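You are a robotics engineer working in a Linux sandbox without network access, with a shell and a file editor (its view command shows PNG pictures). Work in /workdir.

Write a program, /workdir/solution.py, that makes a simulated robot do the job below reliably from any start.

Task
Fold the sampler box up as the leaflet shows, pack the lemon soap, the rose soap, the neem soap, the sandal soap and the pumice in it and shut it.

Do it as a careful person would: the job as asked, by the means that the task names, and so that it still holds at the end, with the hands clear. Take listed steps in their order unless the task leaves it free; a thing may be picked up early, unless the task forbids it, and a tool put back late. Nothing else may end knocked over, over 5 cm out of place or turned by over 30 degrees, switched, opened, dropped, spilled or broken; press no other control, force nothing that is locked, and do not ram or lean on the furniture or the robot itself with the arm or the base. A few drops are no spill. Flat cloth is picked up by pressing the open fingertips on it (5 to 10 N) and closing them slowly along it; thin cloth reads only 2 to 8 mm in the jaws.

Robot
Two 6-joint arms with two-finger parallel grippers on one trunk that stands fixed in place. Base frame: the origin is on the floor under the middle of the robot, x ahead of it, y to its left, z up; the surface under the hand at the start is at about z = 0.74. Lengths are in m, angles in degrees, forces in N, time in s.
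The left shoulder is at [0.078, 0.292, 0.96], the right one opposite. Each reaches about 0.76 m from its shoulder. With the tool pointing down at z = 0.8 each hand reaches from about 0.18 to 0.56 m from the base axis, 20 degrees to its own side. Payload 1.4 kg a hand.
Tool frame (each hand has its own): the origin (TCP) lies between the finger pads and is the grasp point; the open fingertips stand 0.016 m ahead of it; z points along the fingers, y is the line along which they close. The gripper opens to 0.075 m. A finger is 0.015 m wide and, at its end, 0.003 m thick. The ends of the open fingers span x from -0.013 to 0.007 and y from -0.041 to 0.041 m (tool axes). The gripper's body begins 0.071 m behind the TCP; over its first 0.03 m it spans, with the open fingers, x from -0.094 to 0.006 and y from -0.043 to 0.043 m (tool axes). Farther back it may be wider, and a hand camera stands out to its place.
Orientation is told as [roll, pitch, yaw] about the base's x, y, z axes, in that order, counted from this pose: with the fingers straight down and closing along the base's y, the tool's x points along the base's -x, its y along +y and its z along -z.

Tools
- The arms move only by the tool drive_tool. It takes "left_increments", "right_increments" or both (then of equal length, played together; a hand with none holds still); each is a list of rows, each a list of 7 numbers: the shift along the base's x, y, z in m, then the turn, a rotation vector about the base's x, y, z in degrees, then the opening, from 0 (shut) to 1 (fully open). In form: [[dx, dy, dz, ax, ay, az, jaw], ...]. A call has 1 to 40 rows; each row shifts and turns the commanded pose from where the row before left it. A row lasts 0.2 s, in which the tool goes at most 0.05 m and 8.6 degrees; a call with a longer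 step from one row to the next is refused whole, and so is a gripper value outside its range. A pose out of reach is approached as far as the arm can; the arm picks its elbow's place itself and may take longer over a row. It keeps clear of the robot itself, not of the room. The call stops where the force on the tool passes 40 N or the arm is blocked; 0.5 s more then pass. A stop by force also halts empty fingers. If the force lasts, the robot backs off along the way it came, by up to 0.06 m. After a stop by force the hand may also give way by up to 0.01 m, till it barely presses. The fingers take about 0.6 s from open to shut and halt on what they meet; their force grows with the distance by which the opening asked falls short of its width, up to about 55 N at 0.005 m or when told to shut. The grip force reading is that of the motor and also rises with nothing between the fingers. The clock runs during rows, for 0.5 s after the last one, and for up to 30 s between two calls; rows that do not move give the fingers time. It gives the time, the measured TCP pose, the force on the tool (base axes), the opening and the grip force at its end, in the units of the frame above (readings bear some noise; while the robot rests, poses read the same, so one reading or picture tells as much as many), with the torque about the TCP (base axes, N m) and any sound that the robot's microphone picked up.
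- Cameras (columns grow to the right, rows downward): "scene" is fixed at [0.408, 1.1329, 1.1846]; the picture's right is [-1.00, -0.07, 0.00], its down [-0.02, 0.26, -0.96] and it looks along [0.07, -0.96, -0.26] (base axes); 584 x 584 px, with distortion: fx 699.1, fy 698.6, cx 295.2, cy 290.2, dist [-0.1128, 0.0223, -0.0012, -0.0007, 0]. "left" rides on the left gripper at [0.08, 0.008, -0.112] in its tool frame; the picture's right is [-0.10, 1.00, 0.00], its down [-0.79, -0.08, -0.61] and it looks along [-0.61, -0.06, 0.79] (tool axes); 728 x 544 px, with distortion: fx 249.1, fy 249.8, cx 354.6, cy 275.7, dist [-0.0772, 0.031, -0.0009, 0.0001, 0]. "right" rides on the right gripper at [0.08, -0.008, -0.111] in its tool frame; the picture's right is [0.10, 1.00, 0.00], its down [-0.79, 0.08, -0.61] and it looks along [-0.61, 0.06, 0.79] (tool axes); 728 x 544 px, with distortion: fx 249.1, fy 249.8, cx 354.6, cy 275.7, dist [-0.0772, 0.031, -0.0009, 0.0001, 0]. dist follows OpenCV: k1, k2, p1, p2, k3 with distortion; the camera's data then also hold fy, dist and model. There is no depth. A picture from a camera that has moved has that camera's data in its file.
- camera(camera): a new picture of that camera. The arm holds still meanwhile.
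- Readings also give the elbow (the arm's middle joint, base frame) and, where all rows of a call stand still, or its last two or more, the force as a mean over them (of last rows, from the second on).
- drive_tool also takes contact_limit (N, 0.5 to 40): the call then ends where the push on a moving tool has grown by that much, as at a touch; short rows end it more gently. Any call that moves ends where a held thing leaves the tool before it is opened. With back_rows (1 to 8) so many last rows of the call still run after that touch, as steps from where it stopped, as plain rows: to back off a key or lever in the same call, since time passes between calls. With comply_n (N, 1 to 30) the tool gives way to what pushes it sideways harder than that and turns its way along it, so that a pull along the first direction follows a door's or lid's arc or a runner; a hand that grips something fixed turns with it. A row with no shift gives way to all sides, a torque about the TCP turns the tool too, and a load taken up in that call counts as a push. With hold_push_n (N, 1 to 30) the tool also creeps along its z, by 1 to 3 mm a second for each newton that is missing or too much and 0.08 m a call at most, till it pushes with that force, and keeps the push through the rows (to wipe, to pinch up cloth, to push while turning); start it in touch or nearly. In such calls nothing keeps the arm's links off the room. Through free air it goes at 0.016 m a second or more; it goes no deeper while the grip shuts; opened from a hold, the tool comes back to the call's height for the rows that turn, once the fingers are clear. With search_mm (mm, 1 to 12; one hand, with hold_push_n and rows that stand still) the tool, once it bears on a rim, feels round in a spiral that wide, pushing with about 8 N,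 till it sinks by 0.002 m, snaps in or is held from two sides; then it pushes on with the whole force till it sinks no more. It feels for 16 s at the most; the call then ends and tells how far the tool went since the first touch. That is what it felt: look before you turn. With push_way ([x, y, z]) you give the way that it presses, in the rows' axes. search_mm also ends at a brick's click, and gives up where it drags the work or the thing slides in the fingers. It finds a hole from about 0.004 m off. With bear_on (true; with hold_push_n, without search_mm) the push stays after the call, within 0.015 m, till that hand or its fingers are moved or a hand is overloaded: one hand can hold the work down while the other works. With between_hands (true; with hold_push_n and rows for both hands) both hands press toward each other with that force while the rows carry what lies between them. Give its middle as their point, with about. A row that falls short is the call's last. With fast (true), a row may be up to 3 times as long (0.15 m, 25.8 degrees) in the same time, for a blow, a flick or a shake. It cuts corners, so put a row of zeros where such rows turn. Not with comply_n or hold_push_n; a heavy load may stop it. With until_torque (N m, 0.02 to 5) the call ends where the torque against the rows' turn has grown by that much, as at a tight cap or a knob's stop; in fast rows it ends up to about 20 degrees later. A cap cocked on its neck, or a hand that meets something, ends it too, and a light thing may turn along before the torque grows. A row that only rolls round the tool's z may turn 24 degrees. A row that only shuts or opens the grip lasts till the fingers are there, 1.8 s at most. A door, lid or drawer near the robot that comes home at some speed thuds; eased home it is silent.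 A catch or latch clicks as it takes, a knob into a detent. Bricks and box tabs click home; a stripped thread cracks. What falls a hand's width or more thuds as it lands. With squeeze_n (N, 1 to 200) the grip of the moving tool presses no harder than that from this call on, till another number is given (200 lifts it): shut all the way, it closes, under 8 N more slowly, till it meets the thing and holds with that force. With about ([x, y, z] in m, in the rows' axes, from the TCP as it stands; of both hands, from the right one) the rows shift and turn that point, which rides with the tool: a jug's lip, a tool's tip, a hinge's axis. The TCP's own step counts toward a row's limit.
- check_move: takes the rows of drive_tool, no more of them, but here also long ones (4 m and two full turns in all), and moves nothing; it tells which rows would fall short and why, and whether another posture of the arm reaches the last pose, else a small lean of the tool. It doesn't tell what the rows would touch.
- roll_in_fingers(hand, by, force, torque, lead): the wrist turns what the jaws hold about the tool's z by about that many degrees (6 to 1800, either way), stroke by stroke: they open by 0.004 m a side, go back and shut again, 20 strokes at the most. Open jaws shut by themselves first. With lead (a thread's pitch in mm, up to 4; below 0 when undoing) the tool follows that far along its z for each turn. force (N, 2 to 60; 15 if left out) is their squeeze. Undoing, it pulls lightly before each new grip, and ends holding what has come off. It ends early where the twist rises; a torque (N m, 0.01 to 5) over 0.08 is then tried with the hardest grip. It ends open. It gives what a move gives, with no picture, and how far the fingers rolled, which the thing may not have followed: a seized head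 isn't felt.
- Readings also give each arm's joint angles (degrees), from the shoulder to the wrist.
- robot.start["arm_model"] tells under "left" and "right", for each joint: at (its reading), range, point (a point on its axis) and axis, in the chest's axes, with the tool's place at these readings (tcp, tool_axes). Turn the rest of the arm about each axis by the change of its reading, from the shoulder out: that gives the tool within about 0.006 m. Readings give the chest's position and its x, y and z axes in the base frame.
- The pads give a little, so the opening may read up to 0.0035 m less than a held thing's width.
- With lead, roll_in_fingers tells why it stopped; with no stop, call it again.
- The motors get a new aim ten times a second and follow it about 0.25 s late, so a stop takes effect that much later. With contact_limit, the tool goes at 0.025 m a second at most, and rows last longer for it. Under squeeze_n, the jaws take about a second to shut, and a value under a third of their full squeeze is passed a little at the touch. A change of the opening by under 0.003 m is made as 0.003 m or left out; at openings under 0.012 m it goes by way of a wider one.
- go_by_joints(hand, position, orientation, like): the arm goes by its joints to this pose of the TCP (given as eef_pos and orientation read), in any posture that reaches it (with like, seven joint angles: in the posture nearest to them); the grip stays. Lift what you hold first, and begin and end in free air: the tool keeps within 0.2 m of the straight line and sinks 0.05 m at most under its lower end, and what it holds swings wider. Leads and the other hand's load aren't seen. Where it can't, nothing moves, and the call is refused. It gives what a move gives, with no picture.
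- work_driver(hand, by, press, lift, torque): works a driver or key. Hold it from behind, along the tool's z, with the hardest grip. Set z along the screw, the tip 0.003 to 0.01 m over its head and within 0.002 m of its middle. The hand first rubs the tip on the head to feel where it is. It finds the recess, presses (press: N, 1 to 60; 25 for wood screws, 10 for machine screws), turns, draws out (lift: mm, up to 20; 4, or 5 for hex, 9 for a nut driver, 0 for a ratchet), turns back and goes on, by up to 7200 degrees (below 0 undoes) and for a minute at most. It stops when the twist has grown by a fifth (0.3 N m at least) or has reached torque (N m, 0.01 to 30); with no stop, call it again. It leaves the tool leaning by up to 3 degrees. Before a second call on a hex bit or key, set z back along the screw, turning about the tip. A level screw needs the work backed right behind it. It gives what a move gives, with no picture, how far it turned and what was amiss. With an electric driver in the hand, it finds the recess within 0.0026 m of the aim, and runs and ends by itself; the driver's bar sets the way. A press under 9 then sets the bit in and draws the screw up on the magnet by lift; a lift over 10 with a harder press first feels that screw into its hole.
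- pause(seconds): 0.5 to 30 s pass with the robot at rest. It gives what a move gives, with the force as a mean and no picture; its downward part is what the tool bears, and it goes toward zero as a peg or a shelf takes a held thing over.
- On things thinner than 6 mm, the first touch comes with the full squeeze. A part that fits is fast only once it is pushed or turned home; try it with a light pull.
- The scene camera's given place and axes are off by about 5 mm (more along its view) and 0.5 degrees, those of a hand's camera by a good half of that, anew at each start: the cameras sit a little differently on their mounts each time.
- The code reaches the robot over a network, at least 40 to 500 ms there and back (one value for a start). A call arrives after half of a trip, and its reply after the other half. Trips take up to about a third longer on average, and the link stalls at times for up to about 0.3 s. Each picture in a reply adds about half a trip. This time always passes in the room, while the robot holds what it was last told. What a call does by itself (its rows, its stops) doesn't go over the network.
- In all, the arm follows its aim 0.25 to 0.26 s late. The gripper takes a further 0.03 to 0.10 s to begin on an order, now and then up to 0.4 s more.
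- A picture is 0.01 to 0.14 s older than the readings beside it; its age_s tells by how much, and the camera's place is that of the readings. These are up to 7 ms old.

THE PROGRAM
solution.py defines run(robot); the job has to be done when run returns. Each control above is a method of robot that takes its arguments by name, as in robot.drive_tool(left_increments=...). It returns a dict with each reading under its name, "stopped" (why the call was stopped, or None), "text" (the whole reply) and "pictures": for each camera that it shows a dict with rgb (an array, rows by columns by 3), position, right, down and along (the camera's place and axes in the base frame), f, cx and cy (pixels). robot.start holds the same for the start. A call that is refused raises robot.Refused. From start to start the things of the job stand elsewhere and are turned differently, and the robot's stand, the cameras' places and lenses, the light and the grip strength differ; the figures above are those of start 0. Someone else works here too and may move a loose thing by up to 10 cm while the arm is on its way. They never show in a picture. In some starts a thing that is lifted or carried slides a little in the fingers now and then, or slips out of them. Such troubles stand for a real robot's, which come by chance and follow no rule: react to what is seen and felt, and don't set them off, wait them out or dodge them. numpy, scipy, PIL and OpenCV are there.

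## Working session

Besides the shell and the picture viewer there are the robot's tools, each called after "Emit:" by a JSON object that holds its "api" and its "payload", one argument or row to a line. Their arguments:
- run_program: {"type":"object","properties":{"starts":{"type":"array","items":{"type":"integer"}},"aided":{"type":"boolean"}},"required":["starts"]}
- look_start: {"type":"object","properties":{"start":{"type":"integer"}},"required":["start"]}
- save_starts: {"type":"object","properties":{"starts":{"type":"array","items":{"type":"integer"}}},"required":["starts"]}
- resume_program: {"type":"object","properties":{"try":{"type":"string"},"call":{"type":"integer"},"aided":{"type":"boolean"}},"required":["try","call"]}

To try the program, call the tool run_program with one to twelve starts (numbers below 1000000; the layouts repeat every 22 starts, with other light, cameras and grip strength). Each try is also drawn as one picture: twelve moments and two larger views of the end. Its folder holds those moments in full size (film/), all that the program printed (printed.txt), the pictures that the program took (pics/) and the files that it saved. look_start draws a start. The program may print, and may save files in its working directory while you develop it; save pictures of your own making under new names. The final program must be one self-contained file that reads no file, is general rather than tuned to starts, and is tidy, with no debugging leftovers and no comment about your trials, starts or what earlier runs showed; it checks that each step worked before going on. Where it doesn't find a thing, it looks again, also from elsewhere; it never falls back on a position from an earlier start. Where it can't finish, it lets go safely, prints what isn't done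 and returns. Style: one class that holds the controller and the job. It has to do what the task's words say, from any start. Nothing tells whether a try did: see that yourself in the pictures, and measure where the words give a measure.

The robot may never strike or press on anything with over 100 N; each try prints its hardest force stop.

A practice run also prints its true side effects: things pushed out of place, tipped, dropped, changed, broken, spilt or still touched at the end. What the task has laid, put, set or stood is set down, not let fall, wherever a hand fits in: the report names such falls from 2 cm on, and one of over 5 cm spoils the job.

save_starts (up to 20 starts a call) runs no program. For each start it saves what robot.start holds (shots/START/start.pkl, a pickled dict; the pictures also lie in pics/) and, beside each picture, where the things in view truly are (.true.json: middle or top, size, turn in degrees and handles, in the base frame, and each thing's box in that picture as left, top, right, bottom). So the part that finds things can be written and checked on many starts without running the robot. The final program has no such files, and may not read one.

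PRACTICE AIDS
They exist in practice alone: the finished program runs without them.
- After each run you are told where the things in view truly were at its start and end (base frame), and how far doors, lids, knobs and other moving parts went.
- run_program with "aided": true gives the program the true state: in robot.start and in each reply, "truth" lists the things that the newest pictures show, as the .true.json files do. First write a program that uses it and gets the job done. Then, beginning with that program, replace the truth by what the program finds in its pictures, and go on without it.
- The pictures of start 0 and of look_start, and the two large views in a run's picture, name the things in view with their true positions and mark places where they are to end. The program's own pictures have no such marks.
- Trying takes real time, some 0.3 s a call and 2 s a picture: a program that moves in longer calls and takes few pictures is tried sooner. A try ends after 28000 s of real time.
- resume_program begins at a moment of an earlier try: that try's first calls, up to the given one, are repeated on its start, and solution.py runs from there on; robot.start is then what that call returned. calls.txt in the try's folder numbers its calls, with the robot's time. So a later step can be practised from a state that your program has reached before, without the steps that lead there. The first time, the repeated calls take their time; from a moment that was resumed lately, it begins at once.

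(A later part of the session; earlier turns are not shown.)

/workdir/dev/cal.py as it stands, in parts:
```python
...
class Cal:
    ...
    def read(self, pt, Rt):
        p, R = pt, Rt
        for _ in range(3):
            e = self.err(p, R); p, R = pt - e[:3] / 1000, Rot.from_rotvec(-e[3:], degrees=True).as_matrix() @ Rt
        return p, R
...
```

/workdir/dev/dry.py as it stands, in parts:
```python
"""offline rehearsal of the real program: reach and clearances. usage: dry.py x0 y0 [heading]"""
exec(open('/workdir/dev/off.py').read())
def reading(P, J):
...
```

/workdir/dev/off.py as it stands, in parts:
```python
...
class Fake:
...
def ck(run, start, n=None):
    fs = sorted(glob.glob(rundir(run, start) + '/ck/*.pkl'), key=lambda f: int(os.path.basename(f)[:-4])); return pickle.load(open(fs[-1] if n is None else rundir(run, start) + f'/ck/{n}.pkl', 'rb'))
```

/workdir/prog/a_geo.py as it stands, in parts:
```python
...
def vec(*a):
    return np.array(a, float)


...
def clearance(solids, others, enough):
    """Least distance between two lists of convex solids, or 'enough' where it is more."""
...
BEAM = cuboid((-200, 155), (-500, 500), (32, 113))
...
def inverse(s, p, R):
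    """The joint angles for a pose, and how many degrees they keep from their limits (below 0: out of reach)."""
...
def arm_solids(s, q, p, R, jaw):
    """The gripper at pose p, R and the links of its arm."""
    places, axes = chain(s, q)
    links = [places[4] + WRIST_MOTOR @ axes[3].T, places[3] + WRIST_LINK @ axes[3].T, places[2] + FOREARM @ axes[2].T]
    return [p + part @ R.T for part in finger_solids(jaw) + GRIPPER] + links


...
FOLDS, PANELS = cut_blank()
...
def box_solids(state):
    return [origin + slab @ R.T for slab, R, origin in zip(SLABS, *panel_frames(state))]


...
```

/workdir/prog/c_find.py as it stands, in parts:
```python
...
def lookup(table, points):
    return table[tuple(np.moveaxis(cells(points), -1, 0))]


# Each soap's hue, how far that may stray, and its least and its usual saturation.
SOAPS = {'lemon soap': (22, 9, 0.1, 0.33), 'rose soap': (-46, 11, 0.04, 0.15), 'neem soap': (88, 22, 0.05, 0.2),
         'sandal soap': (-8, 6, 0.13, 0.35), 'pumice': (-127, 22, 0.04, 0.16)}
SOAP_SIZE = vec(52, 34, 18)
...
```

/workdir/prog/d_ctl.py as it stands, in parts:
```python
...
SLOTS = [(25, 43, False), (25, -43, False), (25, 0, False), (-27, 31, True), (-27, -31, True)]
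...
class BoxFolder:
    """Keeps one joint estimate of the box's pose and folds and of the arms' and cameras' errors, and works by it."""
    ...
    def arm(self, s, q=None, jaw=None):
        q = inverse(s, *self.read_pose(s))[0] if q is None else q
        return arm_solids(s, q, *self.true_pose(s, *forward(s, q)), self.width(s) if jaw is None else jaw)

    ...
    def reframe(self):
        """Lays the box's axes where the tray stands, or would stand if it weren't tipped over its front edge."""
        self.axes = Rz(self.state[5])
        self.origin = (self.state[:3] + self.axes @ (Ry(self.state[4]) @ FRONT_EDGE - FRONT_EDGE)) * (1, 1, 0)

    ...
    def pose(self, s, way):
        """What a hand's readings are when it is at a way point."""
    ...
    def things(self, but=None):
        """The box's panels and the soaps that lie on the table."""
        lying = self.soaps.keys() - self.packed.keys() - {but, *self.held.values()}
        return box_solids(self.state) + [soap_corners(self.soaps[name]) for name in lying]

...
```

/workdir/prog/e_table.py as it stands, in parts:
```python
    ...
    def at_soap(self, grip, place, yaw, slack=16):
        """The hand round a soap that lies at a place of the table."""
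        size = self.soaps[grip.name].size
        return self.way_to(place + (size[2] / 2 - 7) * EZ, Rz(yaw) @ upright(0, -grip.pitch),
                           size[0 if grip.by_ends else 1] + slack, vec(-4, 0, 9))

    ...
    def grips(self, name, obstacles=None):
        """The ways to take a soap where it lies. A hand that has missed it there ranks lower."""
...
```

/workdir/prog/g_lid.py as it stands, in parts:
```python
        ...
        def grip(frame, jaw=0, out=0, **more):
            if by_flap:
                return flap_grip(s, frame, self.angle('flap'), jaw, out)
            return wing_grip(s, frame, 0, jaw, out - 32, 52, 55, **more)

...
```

```bash
cd /workdir && cat prog/a_geo.py; head -45 prog/h_job.py; cat dev/harness.py; cat dev/x2.py; cat dev/off.py
```

```text
"""Folds the sampler box as the leaflet shows, packs the four soaps and the pumice in it and shuts it.

Lengths are in mm, angles in degrees, forces in N; z counts from the table. A side s is +1 (left) or -1 (right),
for the hands as for the box. The box's axes start in the middle of its base: u toward the lid, v to the left.
"""
import math
import re
from collections import Counter, namedtuple
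from contextlib import suppress
from itertools import product
from types import SimpleNamespace

import cv2
import numpy as np
from scipy.linalg import block_diag
from scipy.optimize import minimize, nnls
from scipy.spatial.transform import Rotation

TABLE = np.array([0, 0, 740.0])
SIDES = (1, -1)
HAND = {1: 'left', -1: 'right'}
EX, EY, EZ = np.eye(3)
DOWN = np.diag([-1.0, 1.0, -1.0])


# ---------------------------------------------------------------- turns and solids

def cs(a):
    return math.cos(math.radians(a)), math.sin(math.radians(a))


def Rx(a):
    c, s = cs(a)
    return np.array([[1, 0, 0], [0, c, -s], [0, s, c]])


def Ry(a):
    c, s = cs(a)
    return np.array([[c, 0, s], [0, 1, 0], [-s, 0, c]])


def Rz(a):
    c, s = cs(a)
    return np.array([[c, -s, 0], [s, c, 0], [0, 0, 1]])


def turn(vector):
    return cv2.Rodrigues(np.radians(np.asarray(vector, float)))[0]


def turn_of(R):
    return Rotation.from_matrix(R).as_rotvec(degrees=True)


def wrap(a, period=360):
    return (a + period / 2) % period - period / 2


def unit(v):
    return v / (np.linalg.norm(v, axis=-1, keepdims=True) + 1e-12)


def vec(*a):
    return np.array(a, float)


def cuboid(xs, ys, zs):
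    return np.array([[x, y, z] for x in xs for y in ys for z in zs], float)


def rod(a, b, radius):
    u = unit(np.cross(np.subtract(b, a), [0.3, 0.5, 0.81]))
    v = unit(np.cross(np.subtract(b, a), u))
    return np.array([end + radius * (cs(t)[0] * u + cs(t)[1] * v) for end in (a, b) for t in range(0, 360, 45)])


def gap(A, B):
    """Distance between the convex hulls of two sets of points."""
    middle = A.mean(0)
    M = np.zeros((5, len(A) + len(B)))
    M[:3] = np.vstack([A - middle, middle - B]).T
    M[3, :len(A)] = M[4, len(A):] = 1e5
    return np.linalg.norm(M[:3] @ nnls(M, vec(0, 0, 0, 1e5, 1e5), maxiter=2000)[0])


def clearance(solids, others, enough):
    """Least distance between two lists of convex solids, or 'enough' where it is more."""
    if not solids or not others:
        return enough
    (lo, hi), (lo2, hi2) = [[np.array([f(p, 0) for p in ps]) for f in (np.min, np.max)] for ps in (solids, others)]
    apart = np.linalg.norm(np.maximum(0, np.maximum(lo[:, None] - hi2, lo2 - hi[:, None])), axis=2)
    for k in np.argsort(apart, axis=None):
        i, j = divmod(k, len(others))
        if apart[i, j] >= enough or enough < 0.5:
            break
        enough = min(enough, gap(solids[i], others[j]))
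    return enough


# ---------------------------------------------------------------- the arms

JOINT_LOW, JOINT_HIGH = vec(-148, -88, 2, -88, 2, -118), vec(173, 118, 175, 88, 178, 118)
JOINT_STIFFNESS = vec(320, 380, 300, 20, 15, 10) * 1000
FLANGE_TO_TCP = vec(44, 0, 166.3)
TIP = vec(0, 0, 16)
PAD = vec(-2, 0, 16)
FINGER = [(16, -8, 4, 2.5), (-8, -28, 5, 6.5), (-28, -46, 6, 15), (-40, -58, 6, 20), (-56, -94, 6, 24)]
GRIPPER = [cuboid((-96, 8), (-43, 43), (-62, -92)), rod((-44, 0, -92), (-44, 0, -195), 31),
           cuboid((-15, 75), (-10, 10), (-112, -124)), cuboid((72, 102), (-18, 18), (-103, -133))]
WRIST_MOTOR = rod((-100, 0, 0), (30, 0, 0), 32)
WRIST_LINK = cuboid((-35, 35), (-35, 35), (-30, 60))
FOREARM = cuboid((-88, -32), (-30, 30), (30, 245))
BEAM = cuboid((-200, 155), (-500, 500), (32, 113))
BEAM_FRONT = [cuboid((100, 150), (y, y + 50), (32, 110)) for y in range(-500, 500, 50)]


def chain(s, q):
    """The place and the axes of each of an arm's six joints."""
    base, R1 = vec(60, 300 * s, 220), Rz(-s * q[0])
    shoulder, R2 = base + 20 * R1[:, 0], R1 @ Ry(q[1])
    elbow, R3 = shoulder + 264 * R2[:, 2], R2 @ Ry(q[2])
    wrist, R4 = elbow + R3 @ vec(-60, 0, 245), R3 @ Ry(q[3])
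    flange, R5 = wrist + 74 * R4[:, 2], R4 @ Rx(s * (90 - q[4]))
    return np.array([base, shoulder, elbow, wrist, flange, flange]), [R1, R2, R3, R4, R5, R5 @ Rz(-s * q[5])]


def forward(s, q):
    places, axes = chain(s, q)
    return places[5] + axes[5] @ FLANGE_TO_TCP, axes[5]


def inverse(s, p, R):
    """The joint angles for a pose, and how many degrees they keep from their limits (below 0: out of reach)."""
    w = p - R @ FLANGE_TO_TCP - vec(60, 300 * s, 220)
    heading = math.degrees(math.atan2(w[1], w[0]))
    M = Rz(-heading) @ R
    sway = -math.degrees(math.asin(max(-1, min(1, M[1, 2]))))
    pitch = math.degrees(math.atan2(M[0, 2], M[2, 2])) % 360
    N = (Ry(pitch) @ Rx(sway)).T @ M
    roll = math.degrees(math.atan2(N[1, 0], N[0, 0]))
    out, up = math.hypot(w[0], w[1]) - 20 - 74 * cs(pitch)[1], w[2] - 74 * cs(pitch)[0]
    upper, lower = 264, math.hypot(60, 245)
    k = (out * out + up * up - upper * upper - lower * lower) / (2 * upper * lower)
    bend = math.acos(max(-1, min(1, k)))
    q2 = math.degrees(math.atan2(out, up) - math.atan2(lower * math.sin(bend), upper + lower * math.cos(bend)))
    q3 = math.degrees(bend + math.atan2(60, 245))
    q = vec(-s * heading, q2, q3, pitch - q2 - q3, 90 - s * sway, -s * roll)
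    stretch = math.degrees(bend) - 15 if k < 1 else -15 - 300 * (k - 1)
    return q, min((q - JOINT_LOW).min(), (JOINT_HIGH - q).min(), stretch)


def jacobian(s, q, point):
    """The shift of a point of the tool, per radian of each joint, and each joint's axis."""
    places, (R1, _, _, R4, _, R6) = chain(s, q)
    axes = np.array([-s * EZ, R1[:, 1], R1[:, 1], R1[:, 1], -s * R4[:, 0], -s * R6[:, 2]])
    return np.cross(axes, places[5] + R6 @ (FLANGE_TO_TCP + point) - places), axes


def error_modes(s, q):
    """How the tool's true pose may differ from its reading: joint offsets, the arm's and the tool's mounting."""
    p, R = forward(s, q)
    shifts, axes = jacobian(s, q, np.zeros(3))
    joints = np.c_[np.radians(shifts), axes] * vec(1.5, 1.5, 1.5, 4, 4, 4)[:, None]
    lean = np.c_[np.radians(np.cross([EX, EY], p - vec(60, 300 * s, 180))), [EX, EY]] * 0.7
    return np.vstack([joints, lean, 8 * np.eye(3, 6), block_diag(R.T, 0.4 * R.T)]).T


def finger_solids(jaw):
    solids = []
    for s in SIDES:
        for pair in zip(FINGER, FINGER[1:]):
            solids.append(np.array([[x, s * (jaw / 2 + y), z] for z, a, b, t in pair for x in (a, b) for y in (0, t)]))
        solids.append(cuboid((-94, 6), (s * jaw / 2, s * (jaw / 2 + 24)), (-56, -72)))
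    return solids


def finger_points(jaw, sides=SIDES, length=72):
    """Points along the edges of the fingers, from their tips."""
    zs = np.arange(16, 16 - length - 1, -2.0)
    table = np.array(FINGER[::-1])
    a, b, t = [np.interp(zs, table[:, 0], column) for column in table.T[1:]]
    return np.vstack([np.c_[x, s * (jaw / 2 + y), zs - 16] for s in sides for x in (a, b) for y in (0 * t, t)])


def foremost(points, direction):
    """The point that leads in a direction, evened out where several do."""
    along = points @ direction
    weight = np.exp((along - along.max()) / 0.8)
    return weight @ points / weight.sum()


def lowest_tip(R):
    """The point of the shut fingertips that meets a level top first."""
    return TIP + foremost(finger_points(0, length=0), -R[2])


def arm_solids(s, q, p, R, jaw):
    """The gripper at pose p, R and the links of its arm."""
    places, axes = chain(s, q)
    links = [places[4] + WRIST_MOTOR @ axes[3].T, places[3] + WRIST_LINK @ axes[3].T, places[2] + FOREARM @ axes[2].T]
    return [p + part @ R.T for part in finger_solids(jaw) + GRIPPER] + links


def upright(lean=0, pitch=0, yaw=0):
    """Fingers down, closing along v; the hand leans to the left by lean and toward the lid by pitch."""
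    return Ry(pitch) @ Rx(-lean) @ Rz(yaw) @ DOWN


def sideways(s, lean, pitch=0):
    """Fingers down, closing along u, camera outward; the hand leans out to its own side."""
    return upright(s * lean, pitch, -90 * s)


# ---------------------------------------------------------------- the box

def mirrored(half):
    return half + [(u, -v) for u, v in half[::-1]]


def cut_blank():
    """Each panel: its parent, a point of its crease, the way from there into the panel, its flat outline."""
    panels = {
        'base': (None, (0, 0), (0, 0), mirrored([(-64.5, 81.5), (64.5, 81.5)])),
        'front': ('base', (-64.5, 0), (-1, 0), mirrored([(-113.6, 83), (-64.5, 83)])),
        'top': ('front', (-113.6, 0), (-1, 0), mirrored([(-120.2, 79.3), (-113.6, 79.3)])),
        'inner': ('top', (-120.2, 0), (-1, 0),
                  mirrored([(-166, 28), (-169, 29), (-169, 62), (-166, 63), (-166, 76.5), (-120.2, 79.3)])),
        'back': ('base', (64.5, 0), (1, 0), mirrored([(64.5, 82), (113.7, 82)])),
        'lid': ('back', (113.7, 0), (1, 0), mirrored([(113.7, 77), (232.9, 77)])),
        'flap': ('lid', (232.9, 0), (1, 0), mirrored([(232.9, 71.5), (273, 60)]))}
    side = [(-61, 81.5), (-61, 130.5), (61, 130.5), (61, 81.5)]
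    ears = {-1: [(-119.5, 85.5), (-119.5, 119), (-100, 129), (-61, 129), (-61, 85.5)],
            1: [(61, 85.5), (61, 128), (97.5, 128), (117, 118), (117, 85.5)]}
    wing = [(119, 77), (122, 87), (129, 96), (139, 104), (151, 111), (164, 117.3), (210, 117.3), (225, 77)]
    for s in SIDES:
        panels['side', s] = ('base', (0, s * 81.5), (0, s), [(u, s * v) for u, v in side[::s]])
        for end, ear in ears.items():
            panels['ear', s, end] = (('side', s), (end * 61, 0), (end, 0), [(u, s * v) for u, v in ear[::s]])
        panels['wing', s] = ('lid', (0, s * 77), (0, s), [(u, s * v) for u, v in wing[::s]])
    keys = list(panels)
    return keys, [SimpleNamespace(parent=keys.index(parent or 'base'), crease=vec(*at, 1.5),
                                  axis=vec(way[1], -way[0], 0), outline=np.array(outline, float))
                  for parent, at, way, outline in panels.values()]


def carried_by():
    """Tells for panel i and crease k whether folding k moves i."""
    moves = np.eye(len(PANELS), dtype=bool)
    for i, panel in enumerate(PANELS):
        moves[i] |= moves[panel.parent]
    return moves


def edge_samples():
    """Points along the panels' edges, halfway through the card; cut tells a cut edge from a crease."""
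    rows = []
    for i, panel in enumerate(PANELS):
        creases = [p for k, p in enumerate(PANELS) if k and (k == i or p.parent == i)]
        for a, b in zip(panel.outline, np.roll(panel.outline, -1, 0)):
            length, along = np.linalg.norm(b - a), unit(b - a)
            cut = not any(abs(np.cross(p.axis, vec(*a, 1.5) - p.crease)[2]) + abs(np.cross(p.axis, vec(*along, 0))[2])
                          < 0.01 for p in creases)
            if length > 8:
                for d in np.linspace(2.5, length - 2.5, int(length / 5) + 1):
                    rows.append([i, cut, length, *(a + d * along), 1.5, *along, 0, -along[1], along[0], 0])
    rows = np.array(rows)
    return SimpleNamespace(panel=rows[:, 0].astype(int), cut=rows[:, 1] > 0, length=rows[:, 2],
                           point=rows[:, 3:6], along=rows[:, 6:9], out=rows[:, 9:12])


def bounding_planes():
    """Each panel as twelve planes: a point p lies inside where normal . p <= offset for all of them."""
    planes = []
    for panel in PANELS:
        hull = cv2.convexHull(panel.outline.astype(np.float32))[:, 0].astype(float)
        along = unit(np.roll(hull, -1, 0) - hull)
        rows = [[t[1], -t[0], 0, t[1] * p[0] - t[0] * p[1]] for p, t in zip(hull, along)] + [[0, 0, 1, 3]]
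        planes.append(rows + [[0, 0, -1, 0]] * (12 - len(rows)))
    planes = np.array(planes)
    return planes[..., :3], planes[..., 3]


FOLDS, PANELS = cut_blank()
CARRIED = carried_by()
EDGES = edge_samples()
NORMALS, OFFSETS = bounding_planes()
SLABS = [np.array([[u, v, z] for u, v in panel.outline for z in (0, 3)]) for panel in PANELS]


def panel_frames(state):
    """Axes and origins that take each flat panel to its place. state: x, y, z, roll, pitch, heading, the folds."""
    axes, origins = [Rz(state[5]) @ Ry(state[4]) @ Rx(state[3])], [state[:3]]
    for panel, angle in zip(PANELS[1:], state[6:]):
        R = axes[panel.parent] @ turn(panel.axis * angle)
        origins.append(origins[panel.parent] + (axes[panel.parent] - R) @ panel.crease)
        axes.append(R)
    return np.array(axes), np.array(origins)


def box_solids(state):
    return [origin + slab @ R.T for slab, R, origin in zip(SLABS, *panel_frames(state))]


def first_hit(frames, eye, points):
    """How far toward each point (1: at the point) a ray from the eye first meets the card; inf where it doesn't."""
    axes, origins = frames
    normals = NORMALS @ axes.transpose(0, 2, 1)
    room = (OFFSETS - (normals @ (eye - origins)[:, :, None])[..., 0]).astype(np.float32)
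    rate = normals.astype(np.float32) @ (points - eye).T.astype(np.float32) + np.float32(1e-9)
    t = room[:, :, None] / rate
    enter, leave = np.where(rate < 0, t, 0).max(1), np.where(rate > 0, t, np.inf).min(1)
    return np.where(enter < leave, enter, np.inf).min(0)


def lid_frame(back, lid, tipped=0):
    """The lid's crease and axes in the box's axes, with the tray tipped over its front edge."""
    edge = vec(-66, 0, 1.5)
    crease = vec(64.5, 0, 1.5) + 49.2 * Ry(-back)[:, 0]
    return edge + Ry(-tipped) @ (crease - edge), Ry(-tipped - back - lid)


    def press_lid(self):
        """Presses the lid's front edge down with two fingertips."""
        s, way = -self.far, Way(vec(-35, 0, 49), upright(), 60)
        self.park(-s)
        self.approach(s, shifted(way, z=90))
        self.expect('lid', 92, 6)
        self.move({s: [shifted(way, z=30), shifted(way, z=10), way._replace(push=-3 * EZ)]}, step=6)
        self.pause(3)
        self.move({s: [shifted(way, z=12)]}, step=3)
        self.rise(s, 80)
        self.inspect(s)

    # ------------------------------------------------------------ the job

    def let_go(self):
        """Sets down what the hands hold, opens them and draws them back."""
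        for s in SIDES:
            goal = Goal(*self.read_pose(s), 0)
            with suppress(*self.mishaps):
                if self.held.get(s) and self.width(s) > 12:
                    self.move({s: [goal._replace(p=goal.p + (8 - self.tip(s)[2]) * EZ)]}, contact_limit=8)
            self.soaps.pop(self.held.pop(s, None), None)
            with suppress(*self.mishaps):
                if self.tip(s)[2] < 200 and np.abs(self.tip(s)[:2]).max() < 200 or self.tip(s)[2] < 60:
                    self.unpinch(s, max(self.width(s) + 12, 25 * (self.width(s) > 1.2)))
        self.doubt(6, 3, 1)
        if self.locked:
            self.expect_lid(self.angle('back'), self.angle('lid'), 15)

    def achieve(self, what, done, act, tries=4):
        """Acts until a step is seen to be done, and tells whether it is."""
        for _ in range(tries):
            if done():
                return True
            try:
                act()
            except self.mishaps as trouble:
                print(f'Trouble while trying to {what}: {trouble}')
                self.let_go()
                with suppress(*self.mishaps):
                    self.inspect(-self.far)
        return done()

    def steps(self):
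        """The job: for each step what it is, how to tell that it is done, and how to do it."""


# ================================================================ development harness
import pickle, time, sys, glob, traceback, os
AB = ['', 'F', 'T', 'I', 'B', 'L', 'P', 'sl', 'fl', 'bl', 'wl', 'sr', 'fr', 'br', 'wr']
TN = {'front wall': 'front', 'wall top': 'top', 'inner wall': 'inner', 'back wall': 'back', 'lid': 'lid', 'lid flap': 'flap'}
for _s in SIDES: TN.update({f'{HAND[_s]} side': ('side', _s), f'{HAND[_s]} front ear': ('ear', _s, -1), f'{HAND[_s]} back ear': ('ear', _s, 1), f'{HAND[_s]} lid wing': ('wing', _s)})
class Stop(BaseException): pass
import types; sys.modules['sol'] = types.ModuleType('sol'); sys.modules['sol'].Goal = Goal; sys.modules['sol'].Way = Way; Goal.__module__ = Way.__module__ = 'sol'
class Dev(BoxFolder):
    def __init__(self, robot):
        super().__init__(robot); self.n = 0; self.T = {}; self.tb = None; self.ts = {}; self.np = 0; self.fresh = set(); self.note(robot.start)
        if RESUME and robot.start.get("clock", 0) > 5:
            self.__dict__.update(pickle.load(open(glob.glob(f'/workdir/runs/{RESUME[0]}*')[0] + f'/ck/{RESUME[1]}.pkl', 'rb'))); self.np = self.j = 0
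        self.out = open('log.txt', 'w', buffering=1); os.makedirs('ck', exist_ok=True); os.makedirs('lk', exist_ok=True)
    def say(self, *a): print(f"#{self.n} t{self.reading.get('clock', 0):.0f}", *a, file=self.out)
    def note(self, r):
        self.fresh = set()
        for t in r.get('truth') or []:
            n = t['name'].replace('sampler box ', '')
            if n in TN: self.T[AB[FOLDS.index(TN[n])]] = t['now']; self.fresh.add(AB[FOLDS.index(TN[n])])
            elif n == 'sampler box': self.tb = t
            elif n in SOAPS: self.ts[n] = t
    def truth(self, est=False):
        s = ''
        if self.tb:
            c = np.array(self.tb['centre'][:2]) * 1000; h = wrap(self.tb['yaw'] + 90)
            s = f"[{c[0]:.0f},{c[1]:.0f},{h:.0f}" + (f" t{self.tb['tilt']}" if self.tb.get('tilt') else '') + (f" e{self.state[0] - c[0]:+.0f},{self.state[1] - c[1]:+.0f},{wrap(self.state[5] - h):+.1f}" if est else '') + ']'
        for k, a in enumerate(AB):
            if not a: continue
            t, e, sg = self.T.get(a, 0), self.state[5 + k], math.sqrt(self.spread[5 + k, 5 + k])
            if getattr(self, 'locked', 0) and a not in 'B L P wl wr'.split(): continue
            if est and (abs(t) > 1.5 or abs(e) > 1.5): s += f" {a}{t:.0f}{'' if a in self.fresh else '~'}" + (f"({e:.0f}{'?' * (sg > 4.01)})" if abs(e - t) > 3 or sg > 4.01 else '')
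            elif abs(t) > 1.5 and a in self.fresh: s += f" {a}{t:.0f}"
        return s
    def where(self):
        f = sys._getframe(2); w = []
        while f:
            if f.f_code.co_name not in ('call', 'move', 'run', 'achieve', 'logged', 'placed', 'experiment', 'travel', 'rise', 'work', '<lambda>', '<listcomp>', '<module>', 'look', 'picture', 'pause') and f.f_code.co_filename == run.__code__.co_filename: w.append(f'{f.f_code.co_name}:{f.f_lineno - f.f_code.co_firstlineno}')
            f = f.f_back
        return '<'.join(w[:2])
    def call(self, tool, **a):
        r = super().call(tool, **a); self.n += 1; self.note(r)
        extra = ' | '.join(l for l in r['text'].split('\n') if l and not l.startswith(('left_', 'right_', 'chest', 'clock', 'left joints', 'right joints', 'truth')))
        if tool == 'camera': self.np += 1; self.pic = r['pictures'][a['camera']]
        else:
            hs = [s for s in SIDES if HAND[s] + '_increments' in a]; F = lambda v: ','.join('%.0f' % x for x in v)
            self.say(self.where(), *[f"{HAND[s][0]}@{F(self.tip(s))} w{self.width(s):.1f}{(' g%.0f' % r[HAND[s] + '_grip_force']) * (r[HAND[s] + '_grip_force'] > 4)} F{F(self.axes.T @ r[HAND[s] + '_wrist_force'])}" for s in hs], self.truth(), '!' + extra[:260] if extra or r['stopped'] else '')
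        return r
    def picture(self, s):
        snap = pickle.dumps({k: v for k, v in self.__dict__.items() if k in ('state', 'spread', 'visited', 'mounts', 'origin', 'axes', 'soaps', 'held', 'T', 'tb', 'ts', 'goal')})
        v = super().picture(s); self.lastview = v
        pickle.dump(dict(s=s, snap=snap, read={k: x for k, x in self.reading.items() if k not in ('pictures', 'truth')}, pic={k: x for k, x in self.pic.items() if k != 'rgb'}, T=self.T, tb=self.tb, ts=self.ts, where=self.where(), png=cv2.imencode('.png', np.asarray(self.pic['rgb'])[..., ::-1])[1]), open(f'lk/{self.n:04d}.pkl', 'wb'))
        return v
    def look(self, s):
        t0 = time.process_time(); v = super().look(s); w = self.lastview.fit
        self.say(self.where(), 'LOOK', HAND.get(s, 'scene'), 'ok' if v else 'LOST', f'{w.hits.sum():.0f}/{w.shown.sum():.0f} s{w.surprise:.0f} {time.process_time() - t0:.1f}s', self.truth(True)); return v
    def achieve(self, what, done, act, tries=4):
        self.k = getattr(self, 'k', 0); self.j = getattr(self, 'j', 0) + 1
        if self.j <= self.k: return True
        if what.startswith(getattr(experiment, 'stop', '@')): raise Stop
        def logged():
            self.check(); self.say('=====', what, self.truth(True))
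            try: act()
            except Exception as e: self.say('TROUBLE', repr(e), '' if isinstance(e, RuntimeError) else traceback.format_exc()); self.troubles = getattr(self, 'troubles', 0) + 1; raise
        ok = super().achieve(what, done, logged, min(tries, getattr(experiment, 'tries', 99)) if tries == 4 else tries); self.k = self.j if ok else self.k; return ok
    def spot(self, s, name):
        o = super().spot(s, name); t = self.ts.get(name); w = self.lastview.fit
        self.say(self.where(), 'SPOT', name, f'box {w.hits.sum():.0f}/{w.shown.sum():.0f}', o and f'm{o.match:.2f} {o.place[:2].round()} {o.yaw:.0f} h{o.size[2]:.0f}', t and f"true {np.round(np.array(t['centre']) * 1000 - TABLE)} {wrap(t['yaw'], 180):.0f}", self.packed.get(name, ''), self.truth(True)); return o
    def map_table(self, views):
        super().map_table(views); self.say('MAP', f'near {self.near_edge:.0f} left {self.left_edge:.0f} y {self.work_y}', [self.stage_x(k, self.work_y) for k in ('walls', 'front', 'lid')], self.in_the_way(self.work_y), len(self.soaps))
    def check(self):
        pickle.dump({k: ({a: b for a, b in v.items() if a != 'pictures'} if k == 'reading' else v) for k, v in self.__dict__.items() if k not in ('robot', 'mishaps', 'out', 'pic', 'lastview', 'j', 'recent') and not callable(v)}, open(f'ck/{self.n}.pkl', 'wb'))
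def run(robot):
    D = Dev(robot)
    try: experiment(D)
    except Stop: pass
    except Exception: D.say('EXC', traceback.format_exc()); print(traceback.format_exc()[-300:])
    D.check(); D.say('END', D.truth(True))
def experiment(D):
    D.work()
    D.say('===== forced press', D.truth(True)); D.call('camera', camera='scene'); D.say('truth', D.truth())
    D.press_lid(); D.call('camera', camera='scene'); D.say('truth', D.truth())
experiment.tries = 4
"""offline helpers for the real program"""
import pickle, glob, json, time, os, sys, copy
exec(''.join(open(f).read() for f in sorted(glob.glob('/workdir/prog/[a-y]_*.py'))))
np.set_printoptions(precision=1, suppress=True, linewidth=220)
TN = {'front wall': 'front', 'wall top': 'top', 'inner wall': 'inner', 'back wall': 'back', 'lid': 'lid', 'lid flap': 'flap'}
for _s in SIDES: TN.update({f'{HAND[_s]} side': ('side', _s), f'{HAND[_s]} front ear': ('ear', _s, -1), f'{HAND[_s]} back ear': ('ear', _s, 1), f'{HAND[_s]} lid wing': ('wing', _s)})
AB = ['', 'F', 'T', 'I', 'B', 'L', 'P', 'sl', 'fl', 'bl', 'wl', 'sr', 'fr', 'br', 'wr']
def rundir(n, start='*'): return sorted(glob.glob('/workdir/runs/*'))[-1] if n == 'last' else glob.glob(f'/workdir/runs/{int(n):03d}_start{start}')[0]
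def png_for(d, meta):
    for f in glob.glob(d + '/pics/*.json'):
        j = json.load(open(f))
        if np.allclose(j.get('position', 9), meta['position'], atol=2e-4) and abs(j.get('age_s', 0) - meta.get('age_s', 0)) < 1e-6: return f[:-5] + '.png'
class Fake:
    def __init__(s, read): s.start = read
    def camera(s, camera): return {'pictures': {camera: s.pic}, 'text': ''}
def overlay(B, view, rgb, k=2, state=None):
    a = B.aimed(view); im = cv2.resize(np.ascontiguousarray(rgb[..., ::-1]), None, fx=k, fy=k, interpolation=cv2.INTER_CUBIC)
    m = cv2.resize(np.isfinite(view.screen).astype(np.uint8), None, fx=k, fy=k); cv2.drawContours(im, cv2.findContours(m, cv2.RETR_LIST, 1)[0], -1, (120, 60, 0), 1)
    e = seen_edges(a, B.state if state is None else state, np.ones(len(EDGES.panel), bool))
    for p, o in zip(e.pixel, e.outline): cv2.circle(im, tuple(np.round(((p + 0.5) * k - 0.5) * 16).astype(int)), 20, (0, 0, 255) if o else (0, 255, 0), -1, cv2.LINE_AA, 4)
    return im
def sheet(ims, c=2, f='/workdir/v/a.png'):
    h, w = max(i.shape[0] for i in ims), max(i.shape[1] for i in ims); ims = [np.pad(i, ((0, h - i.shape[0]), (0, w - i.shape[1]), (0, 0))) for i in ims]
    while len(ims) % c: ims.append(ims[0] * 0)
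    cv2.imwrite(f, np.vstack([np.hstack(ims[i:i + c]) for i in range(0, len(ims), c)]))
import types; sys.modules['sol'] = types.ModuleType('sol'); sys.modules['sol'].Goal = Goal; sys.modules['sol'].Way = Way
def lk(run, start, n=None):
    fs = sorted(glob.glob(rundir(run, start) + '/lk/*.pkl')); return [int(os.path.basename(f)[:4]) for f in fs] if n is None else pickle.load(open(rundir(run, start) + f'/lk/{n:04d}.pkl', 'rb'))
def revive(d, final=None):
    """a BoxFolder as it was before a logged picture, the view and the rgb"""
    rgb = cv2.imdecode(d['png'], 1)[..., ::-1]; F = Fake({**d['read'], 'text': ''}); F.pic = {**d['pic'], 'rgb': rgb}; B = BoxFolder(F); B.__dict__.update(pickle.loads(d['snap']))
    if final: B.__dict__.update({k: copy.deepcopy(final[k]) for k in ('state', 'spread', 'visited', 'mounts')})
    return B, B.picture(d['s']), rgb
def ck(run, start, n=None):
    fs = sorted(glob.glob(rundir(run, start) + '/ck/*.pkl'), key=lambda f: int(os.path.basename(f)[:-4])); return pickle.load(open(fs[-1] if n is None else rundir(run, start) + f'/ck/{n}.pkl', 'rb'))
```

```bash
cd /workdir && cat > /tmp/p1.py <<'EOF'
exec(open('/workdir/dev/off.py').read())
for run,st in ((106,24),(107,35)):
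  try: c=ck(run,st)
  except Exception as e: print(e); continue
  F=Fake(c['reading']); B=BoxFolder(F); B.__dict__.update(c)
  print(run,st,B.state[:20],B.work_y,B.near_edge)
  print({k:(v.place,v.yaw,v.size) for k,v in B.soaps.items()})
c=ck(106,24); F=Fake(c['reading']); B=BoxFolder(F); B.__dict__.update(c)
B.state[:20]=np.r_[355,-77,0,0,0,-1,90,81,99,42,14,58,90,90,90,100,90,90,90,100]; B.reframe()
name='sandal soap'; B.soaps[name].place=vec(276,-315,9); B.soaps[name].yaw=-90
B.packed={'lemon soap':SLOTS[0],'rose soap':SLOTS[1],'neem soap':SLOTS[2],'pumice':SLOTS[3]}
def in_slot(grip, slot):
    place = B.origin + B.axes @ vec(*slot[:2], 3 + B.soaps[grip.name].place[2])
    return B.at_soap(grip, place, B.state[5], 4)
def parts(self,s,way,obstacles):
    p, R, _ = self.pose(s, way)
    q, margin = inverse(s, p, R)
    solids = self.arm(s, q, way.jaw)
    points = np.vstack(solids)
    aside = lookup(self.clutter, points[points[:, 2] < 48]).min(initial=12)
    beam = clearance(solids + arm_solids(s, q, p, R, way.jaw), [BEAM], 30)
    return vec(margin - 4, clearance(solids, obstacles, 12) - 2, beam - 14, 0.7 * aside + 1, np.vstack(solids[10:])[:, 2].min() - 22, 0.1 * (s * p[1] + 210)), q
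box=box_solids(B.state); ends = [box[FOLDS.index(fold)] for fold in ('front', 'inner', 'back', 'lid', 'flap')]
for zero in (0,1):
  if zero: B.state[20:]=0
  for g in B.grips(name):
    if g.s==-1 and g.by_ends: print(g.yaw,g.pitch,'%.1f'%g.ease,*parts(B,g.s,B.at_soap(g,B.soaps[name].place,g.yaw),B.things(but=name)),'|',*parts(B,g.s,in_slot(g,SLOTS[4]),ends))
EOF
python3 /tmp/p1.py; cat prog/c_find.py | sed -n 50,144p
```

```text
def footprint(solids):
    """The cells of the table's map that lie under the solids."""
    mask = np.zeros(GRID.shape[:2], np.uint8)
    for solid in solids:
        cv2.fillConvexPoly(mask, cv2.convexHull(cells(solid)[:, ::-1].copy()), 1)
    return mask > 0


def distance_to(mask):
    return cv2.distanceTransform((~mask).astype(np.uint8), cv2.DIST_L2, 5) * CELL


def lookup(table, points):
    return table[tuple(np.moveaxis(cells(points), -1, 0))]


# Each soap's hue, how far that may stray, and its least and its usual saturation.
SOAPS = {'lemon soap': (22, 9, 0.1, 0.33), 'rose soap': (-46, 11, 0.04, 0.15), 'neem soap': (88, 22, 0.05, 0.2),
         'sandal soap': (-8, 6, 0.13, 0.35), 'pumice': (-127, 22, 0.04, 0.16)}
SOAP_SIZE = vec(52, 34, 18)
LABEL = np.array([[0.43 * cs(a)[0], 0.41 * cs(a)[1], 0.5] for a in range(0, 360, 20)])
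BLOCK = cuboid(*[(-0.5, 0.5)] * 3)


def soap_corners(soap):
    return soap.place + (BLOCK * soap.size) @ Rz(soap.yaw).T


def colour_map(view, name):
    """How much each pixel has a soap's colour."""
    hue, stray, least, usual = SOAPS[name]
    saturation = np.hypot(view.warm, 1.155 * view.leafy)
    least = least * np.where(cv2.blur(view.grey, (3, 3)) < 55, 1.35, 1)
    off = np.abs(wrap(np.degrees(np.arctan2(1.155 * view.leafy, view.warm)) - hue))
    strong = np.clip((saturation - least) / (0.28 * usual), 0, 1) * (saturation < 1.9 * usual)
    return np.clip((stray - off) / 3 + 1, 0, 1) * strong


def fit_soap(view, colour, place, size, labelled):
    """The block of this size, near this place, whose picture best overlaps the colour."""
    (x, y), depth = [a[0] for a in project(view, place[None])]
    half = int(60 * view.focal[0] / depth) + 4
    corner = np.maximum(0, [int(x) - half, int(y) - half])
    window = np.s_[corner[1]:int(y) + half, corner[0]:int(x) + half]
    seen = view.screen[window] > depth
    patch = colour[window] * seen
    shape = np.vstack([BLOCK * (size - 1.2), LABEL * size])

    def overlap(guess, label=labelled):
        pixels = project(view, vec(*guess[:2], place[2]) + shape @ Rz(2 * guess[2]).T)[0]
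        pixels = np.round((pixels - corner + 0.5) * 48 - 8).astype(np.int32)
        drawn = np.zeros(3 * np.array(patch.shape), np.uint8)
        cv2.fillConvexPoly(drawn, cv2.convexHull(pixels[:8]), 255, cv2.LINE_8, 4)
        if label:
            cv2.fillConvexPoly(drawn, pixels[8:], 0, cv2.LINE_8, 4)
        drawn = cv2.resize(drawn, patch.shape[::-1], interpolation=cv2.INTER_AREA) * seen / 255
        return 1 - np.abs(drawn - patch).sum() / (drawn.sum() + patch.sum() + 1)

    def improved(guess, step, tries):
        simplex = guess + step * np.vstack([np.zeros(3), np.eye(3)])
        options = dict(initial_simplex=simplex, maxfev=tries, xatol=0.2, fatol=1e-3)
        return minimize(lambda g: -overlap(g), guess, method='Nelder-Mead', options=options)

    rough = min((improved(vec(*place[:2], yaw / 2), 7, 20) for yaw in (0, 45, 90, 135)), key=lambda fit: fit.fun)
    best = improved(rough.x, 3, 70).x
    soap = SimpleNamespace(place=vec(*best[:2], place[2]), yaw=wrap(2 * best[2], 180), size=size,
                           match=overlap(best), blur=depth / view.focal[0])
    showing = in_sight(view, *project(view, soap.place + shape @ Rz(soap.yaw).T))
    soap.whole = showing.all()
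    soap.likely = soap.whole and soap.match > 0.83
    if labelled:
        soap.likely = showing[8:].mean() > 0.7 and soap.match > max(0.68, overlap(best, False))
    return soap


def soaps_in(view, name):
    """What may be the soap of this name, told by its colour, its size and its pale label; the likeliest first."""
    colour = colour_map(view, name)
    mask = cv2.morphologyEx((colour > 0.8).astype(np.uint8), cv2.MORPH_OPEN, np.ones((2, 2)))
    found = []
    for outline in cv2.findContours(cv2.dilate(mask, np.ones((3, 3))), cv2.RETR_EXTERNAL, cv2.CHAIN_APPROX_SIMPLE)[0]:
        pixels = outline[:, 0].astype(float)
        place = on_plane(view, [(pixels.min(0) + pixels.max(0)) / 2], 9)[0]
        area = cv2.contourArea(cv2.convexHull(outline))
        true_area = area * ((place - view.eye) @ view.axes[:, 2] / view.focal[0]) ** 2
        if area > 60 and 400 < true_area < 7000 and 100 < place[0] < 850 and abs(place[1]) < 560:
            found.append(fit_soap(view, colour, place, SOAP_SIZE, True))
            if found[-1].match < 0.78 and found[-1].blur < 1.2:
                for size in (SOAP_SIZE, SOAP_SIZE[[0, 2, 1]]):
                    found.append(fit_soap(view, colour, on_plane(view, [pixels.mean(0)], size[2] / 2)[0], size, False))
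    return sorted(found, key=lambda soap: soap.likely + soap.match, reverse=True)

Traceback (most recent call last):
  File "/tmp/p1.py", line 5, in <module>
    F=Fake(c['reading']); B=BoxFolder(F); B.__dict__.update(c)
                            ~~~~~~~~~^^^
  File "<string>", line 785, in __init__
AttributeError: 'Fake' object has no attribute 'Refused'
```

```bash
cd /workdir && sed -i 's/^class Fake:/class Fake:\n    class Refused(Exception): pass/' dev/off.py && python3 /tmp/p1.py
```

```text
106 24 [340.5 -64.6  -0.1   0.3  -0.1   0.7  89.5  80.   99.   89.4  88.8  56.4  90.3  89.9  90.1  99.5  90.   90.   90.6 100. ] -65.0 158.8912604107472
{'lemon soap': (array([332.7, -36.2,   9. ]), np.float64(88.35898071344883), array([52., 34., 18.])), 'rose soap': (array([385.1, -26.7,   9. ]), np.float64(-2.0260778472478336), array([52., 34., 18.])), 'neem soap': (array([381.8, -72. ,   9. ]), np.float64(-3.162122770919069), array([52., 34., 18.])), 'sandal soap': (array([ 383.9, -110.8,    9. ]), np.float64(-1.3304288748142454), array([52., 34., 18.])), 'pumice': (array([ 328.2, -101.7,    9. ]), np.float64(87.80269418724276), array([52., 34., 18.]))}
107 35 [370.3  49.2  -0.4  -0.2  -0.3  -4.3  89.   80.2  99.   89.8  88.8  72.8  90.7  90.   90.7  99.2  89.9  90.   88.3 100.1] 45.0 203.9513284114804
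{'lemon soap': (array([412.6,  87.8,   9. ]), np.float64(-1.4982852081688804), array([52., 34., 18.])), 'rose soap': (array([407.7,   4.8,   9. ]), np.float64(-1.162605414719792), array([52., 34., 18.])), 'neem soap': (array([414.7,  45.7,   9. ]), np.float64(-1.1607040686680818), array([52., 34., 18.])), 'sandal soap': (array([356.7,  80.9,   9. ]), np.float64(89.66281224729673), array([52., 34., 18.])), 'pumice': (array([362.4,  15.4,   9. ]), np.float64(88.633092859221), array([52., 34., 18.]))}
0 5 -8.4 [28.6 10.  -8.4  9.4 58.7 52.5] [ -4.6  17.7 142.4  16.1  88.9  -1.8] | [54.3 10.  16.   9.4 61.7 32. ] [ 32.   33.9 113.8  29.7  91.5  35.5]
0 14 -14.0 [ 19.3  10.  -14.    9.4  55.   52.5] [ -5.   11.4 151.7   4.2  88.3  -2.3] | [48.4  7.5 16.   9.4 58.  32. ] [ 34.7  28.8 122.6  18.7  97.   37.5]
0 22 -14.0 [ 11.2  10.  -14.    9.4  50.3  52.5] [ -5.6   7.1 159.8  -7.6  87.5  -2.7] | [41.   1.2  6.7  9.4 53.3 32. ] [ 37.4  25.4 130.    8.8 102.4  39. ]
0 32 -14.0 [  1.2  10.  -14.    9.4  27.8  52.6] [ -6.7   5.3 169.8 -25.7  86.1  -3.3] | [32.6 -2.  -7.   9.4 30.8 32. ] [ 41.2  22.8 138.4  -4.2 109.8  40.4]
0 40 -26.4 [ -6.4  10.  -14.    9.4   6.7  52.6] [ -7.7  10.9 177.4 -46.7  84.8  -3.7] | [ 26.6  -2.  -14.    9.4   9.7  32. ] [ 44.6  22.7 144.4 -15.6 116.3  40.9]
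180 5 -82.5 [-62.5  10.   16.    9.4  58.7  52.8] [ -6.1  11.5 151.5  22.9  89.1 176.5] | [54.3 10.  16.   9.4 61.7 32. ] [ 32.   33.9 113.8  29.7  91.5  35.5]
180 14 -83.4 [-63.3  10.   16.    9.4  55.   52.8] [ -5.5  17.8 142.2  34.9  89.8 177.3] | [48.4  7.5 16.   9.4 58.  32. ] [ 34.7  28.8 122.6  18.7  97.   37.5]
180 22 -84.0 [-64.   10.   16.    9.4  50.3  52.8] [ -5.   24.1 133.8  44.9  90.2 178. ] | [41.   1.2  6.7  9.4 53.3 32. ] [ 37.4  25.4 130.    8.8 102.4  39. ]
180 32 -84.8 [-64.7  10.   16.    9.4  27.8  52.9] [ -4.5  32.6 123.2  56.9  90.6 178.7] | [32.6 -2.  -7.   9.4 30.8 32. ] [ 41.2  22.8 138.4  -4.2 109.8  40.4]
180 40 -85.3 [-65.3  10.   16.    9.4   6.7  52.9] [ -4.3  39.8 114.7  66.3  90.8 179.3] | [ 26.6  -2.  -14.    9.4   9.7  32. ] [ 44.6  22.7 144.4 -15.6 116.3  40.9]
0 5 -8.4 [27.3 10.  -8.4  9.4 58.7 52.5] [ -3.6  16.6 143.7  14.8  89.7  -3.6] | [55.9 10.  16.   9.4 61.7 31.7] [ 33.3  32.9 115.1  27.9  92.8  34.2]
0 14 -14.0 [ 18.   10.  -14.    9.4  55.   52.5] [ -4.   10.2 153.    2.8  89.   -3.9] | [47.1  7.5 16.   9.4 58.  31.7] [ 36.1  27.8 123.9  17.1  98.4  36.3]
0 22 -14.0 [  9.8  10.  -14.    9.4  50.3  52.5] [ -4.6   5.9 161.2  -9.   88.3  -4.2] | [39.9  1.2  6.7  9.4 53.3 31.7] [ 38.9  24.4 131.1   7.2 103.9  37.8]
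0 32 -20.2 [ -0.2  10.  -14.    9.4  27.8  52.5] [ -5.5   4.3 171.2 -27.4  87.1  -4.6] | [31.6 -2.  -7.   9.4 30.8 31.7] [ 42.9  22.1 139.4  -5.7 111.5  39.2]
0 40 -27.9 [ -7.9  10.  -14.    9.4   6.7  52.5] [ -6.4  10.7 178.9 -49.4  85.9  -4.9] | [ 25.8  -2.  -14.    9.4   9.7  31.7] [ 46.3  22.2 145.2 -17.1 118.2  39.7]
180 5 -81.5 [-61.5  10.   16.    9.4  58.7  52.5] [ -4.5  10.7 152.2  22.1  90.4 175.5] | [55.9 10.  16.   9.4 61.7 31.7] [ 33.3  32.9 115.1  27.9  92.8  34.2]
180 14 -82.2 [-62.2  10.   16.    9.4  55.   52.5] [ -3.9  17.1 142.9  34.   90.9 176.2] | [47.1  7.5 16.   9.4 58.  31.7] [ 36.1  27.8 123.9  17.1  98.4  36.3]
180 22 -82.7 [-62.7  10.   16.    9.4  50.3  52.5] [ -3.5  23.6 134.5  43.9  91.3 176.7] | [39.9  1.2  6.7  9.4 53.3 31.7] [ 38.9  24.4 131.1   7.2 103.9  37.8]
180 32 -83.4 [-63.4  10.   16.    9.4  27.8  52.5] [ -3.1  32.2 124.   55.8  91.7 177.4] | [31.6 -2.  -7.   9.4 30.8 31.7] [ 42.9  22.1 139.4  -5.7 111.5  39.2]
180 40 -83.8 [-63.8  10.   16.    9.4   6.7  52.5] [ -2.9  39.4 115.5  65.1  91.9 177.8] | [ 25.8  -2.  -14.    9.4   9.7  31.7] [ 46.3  22.2 145.2 -17.1 118.2  39.7]
```

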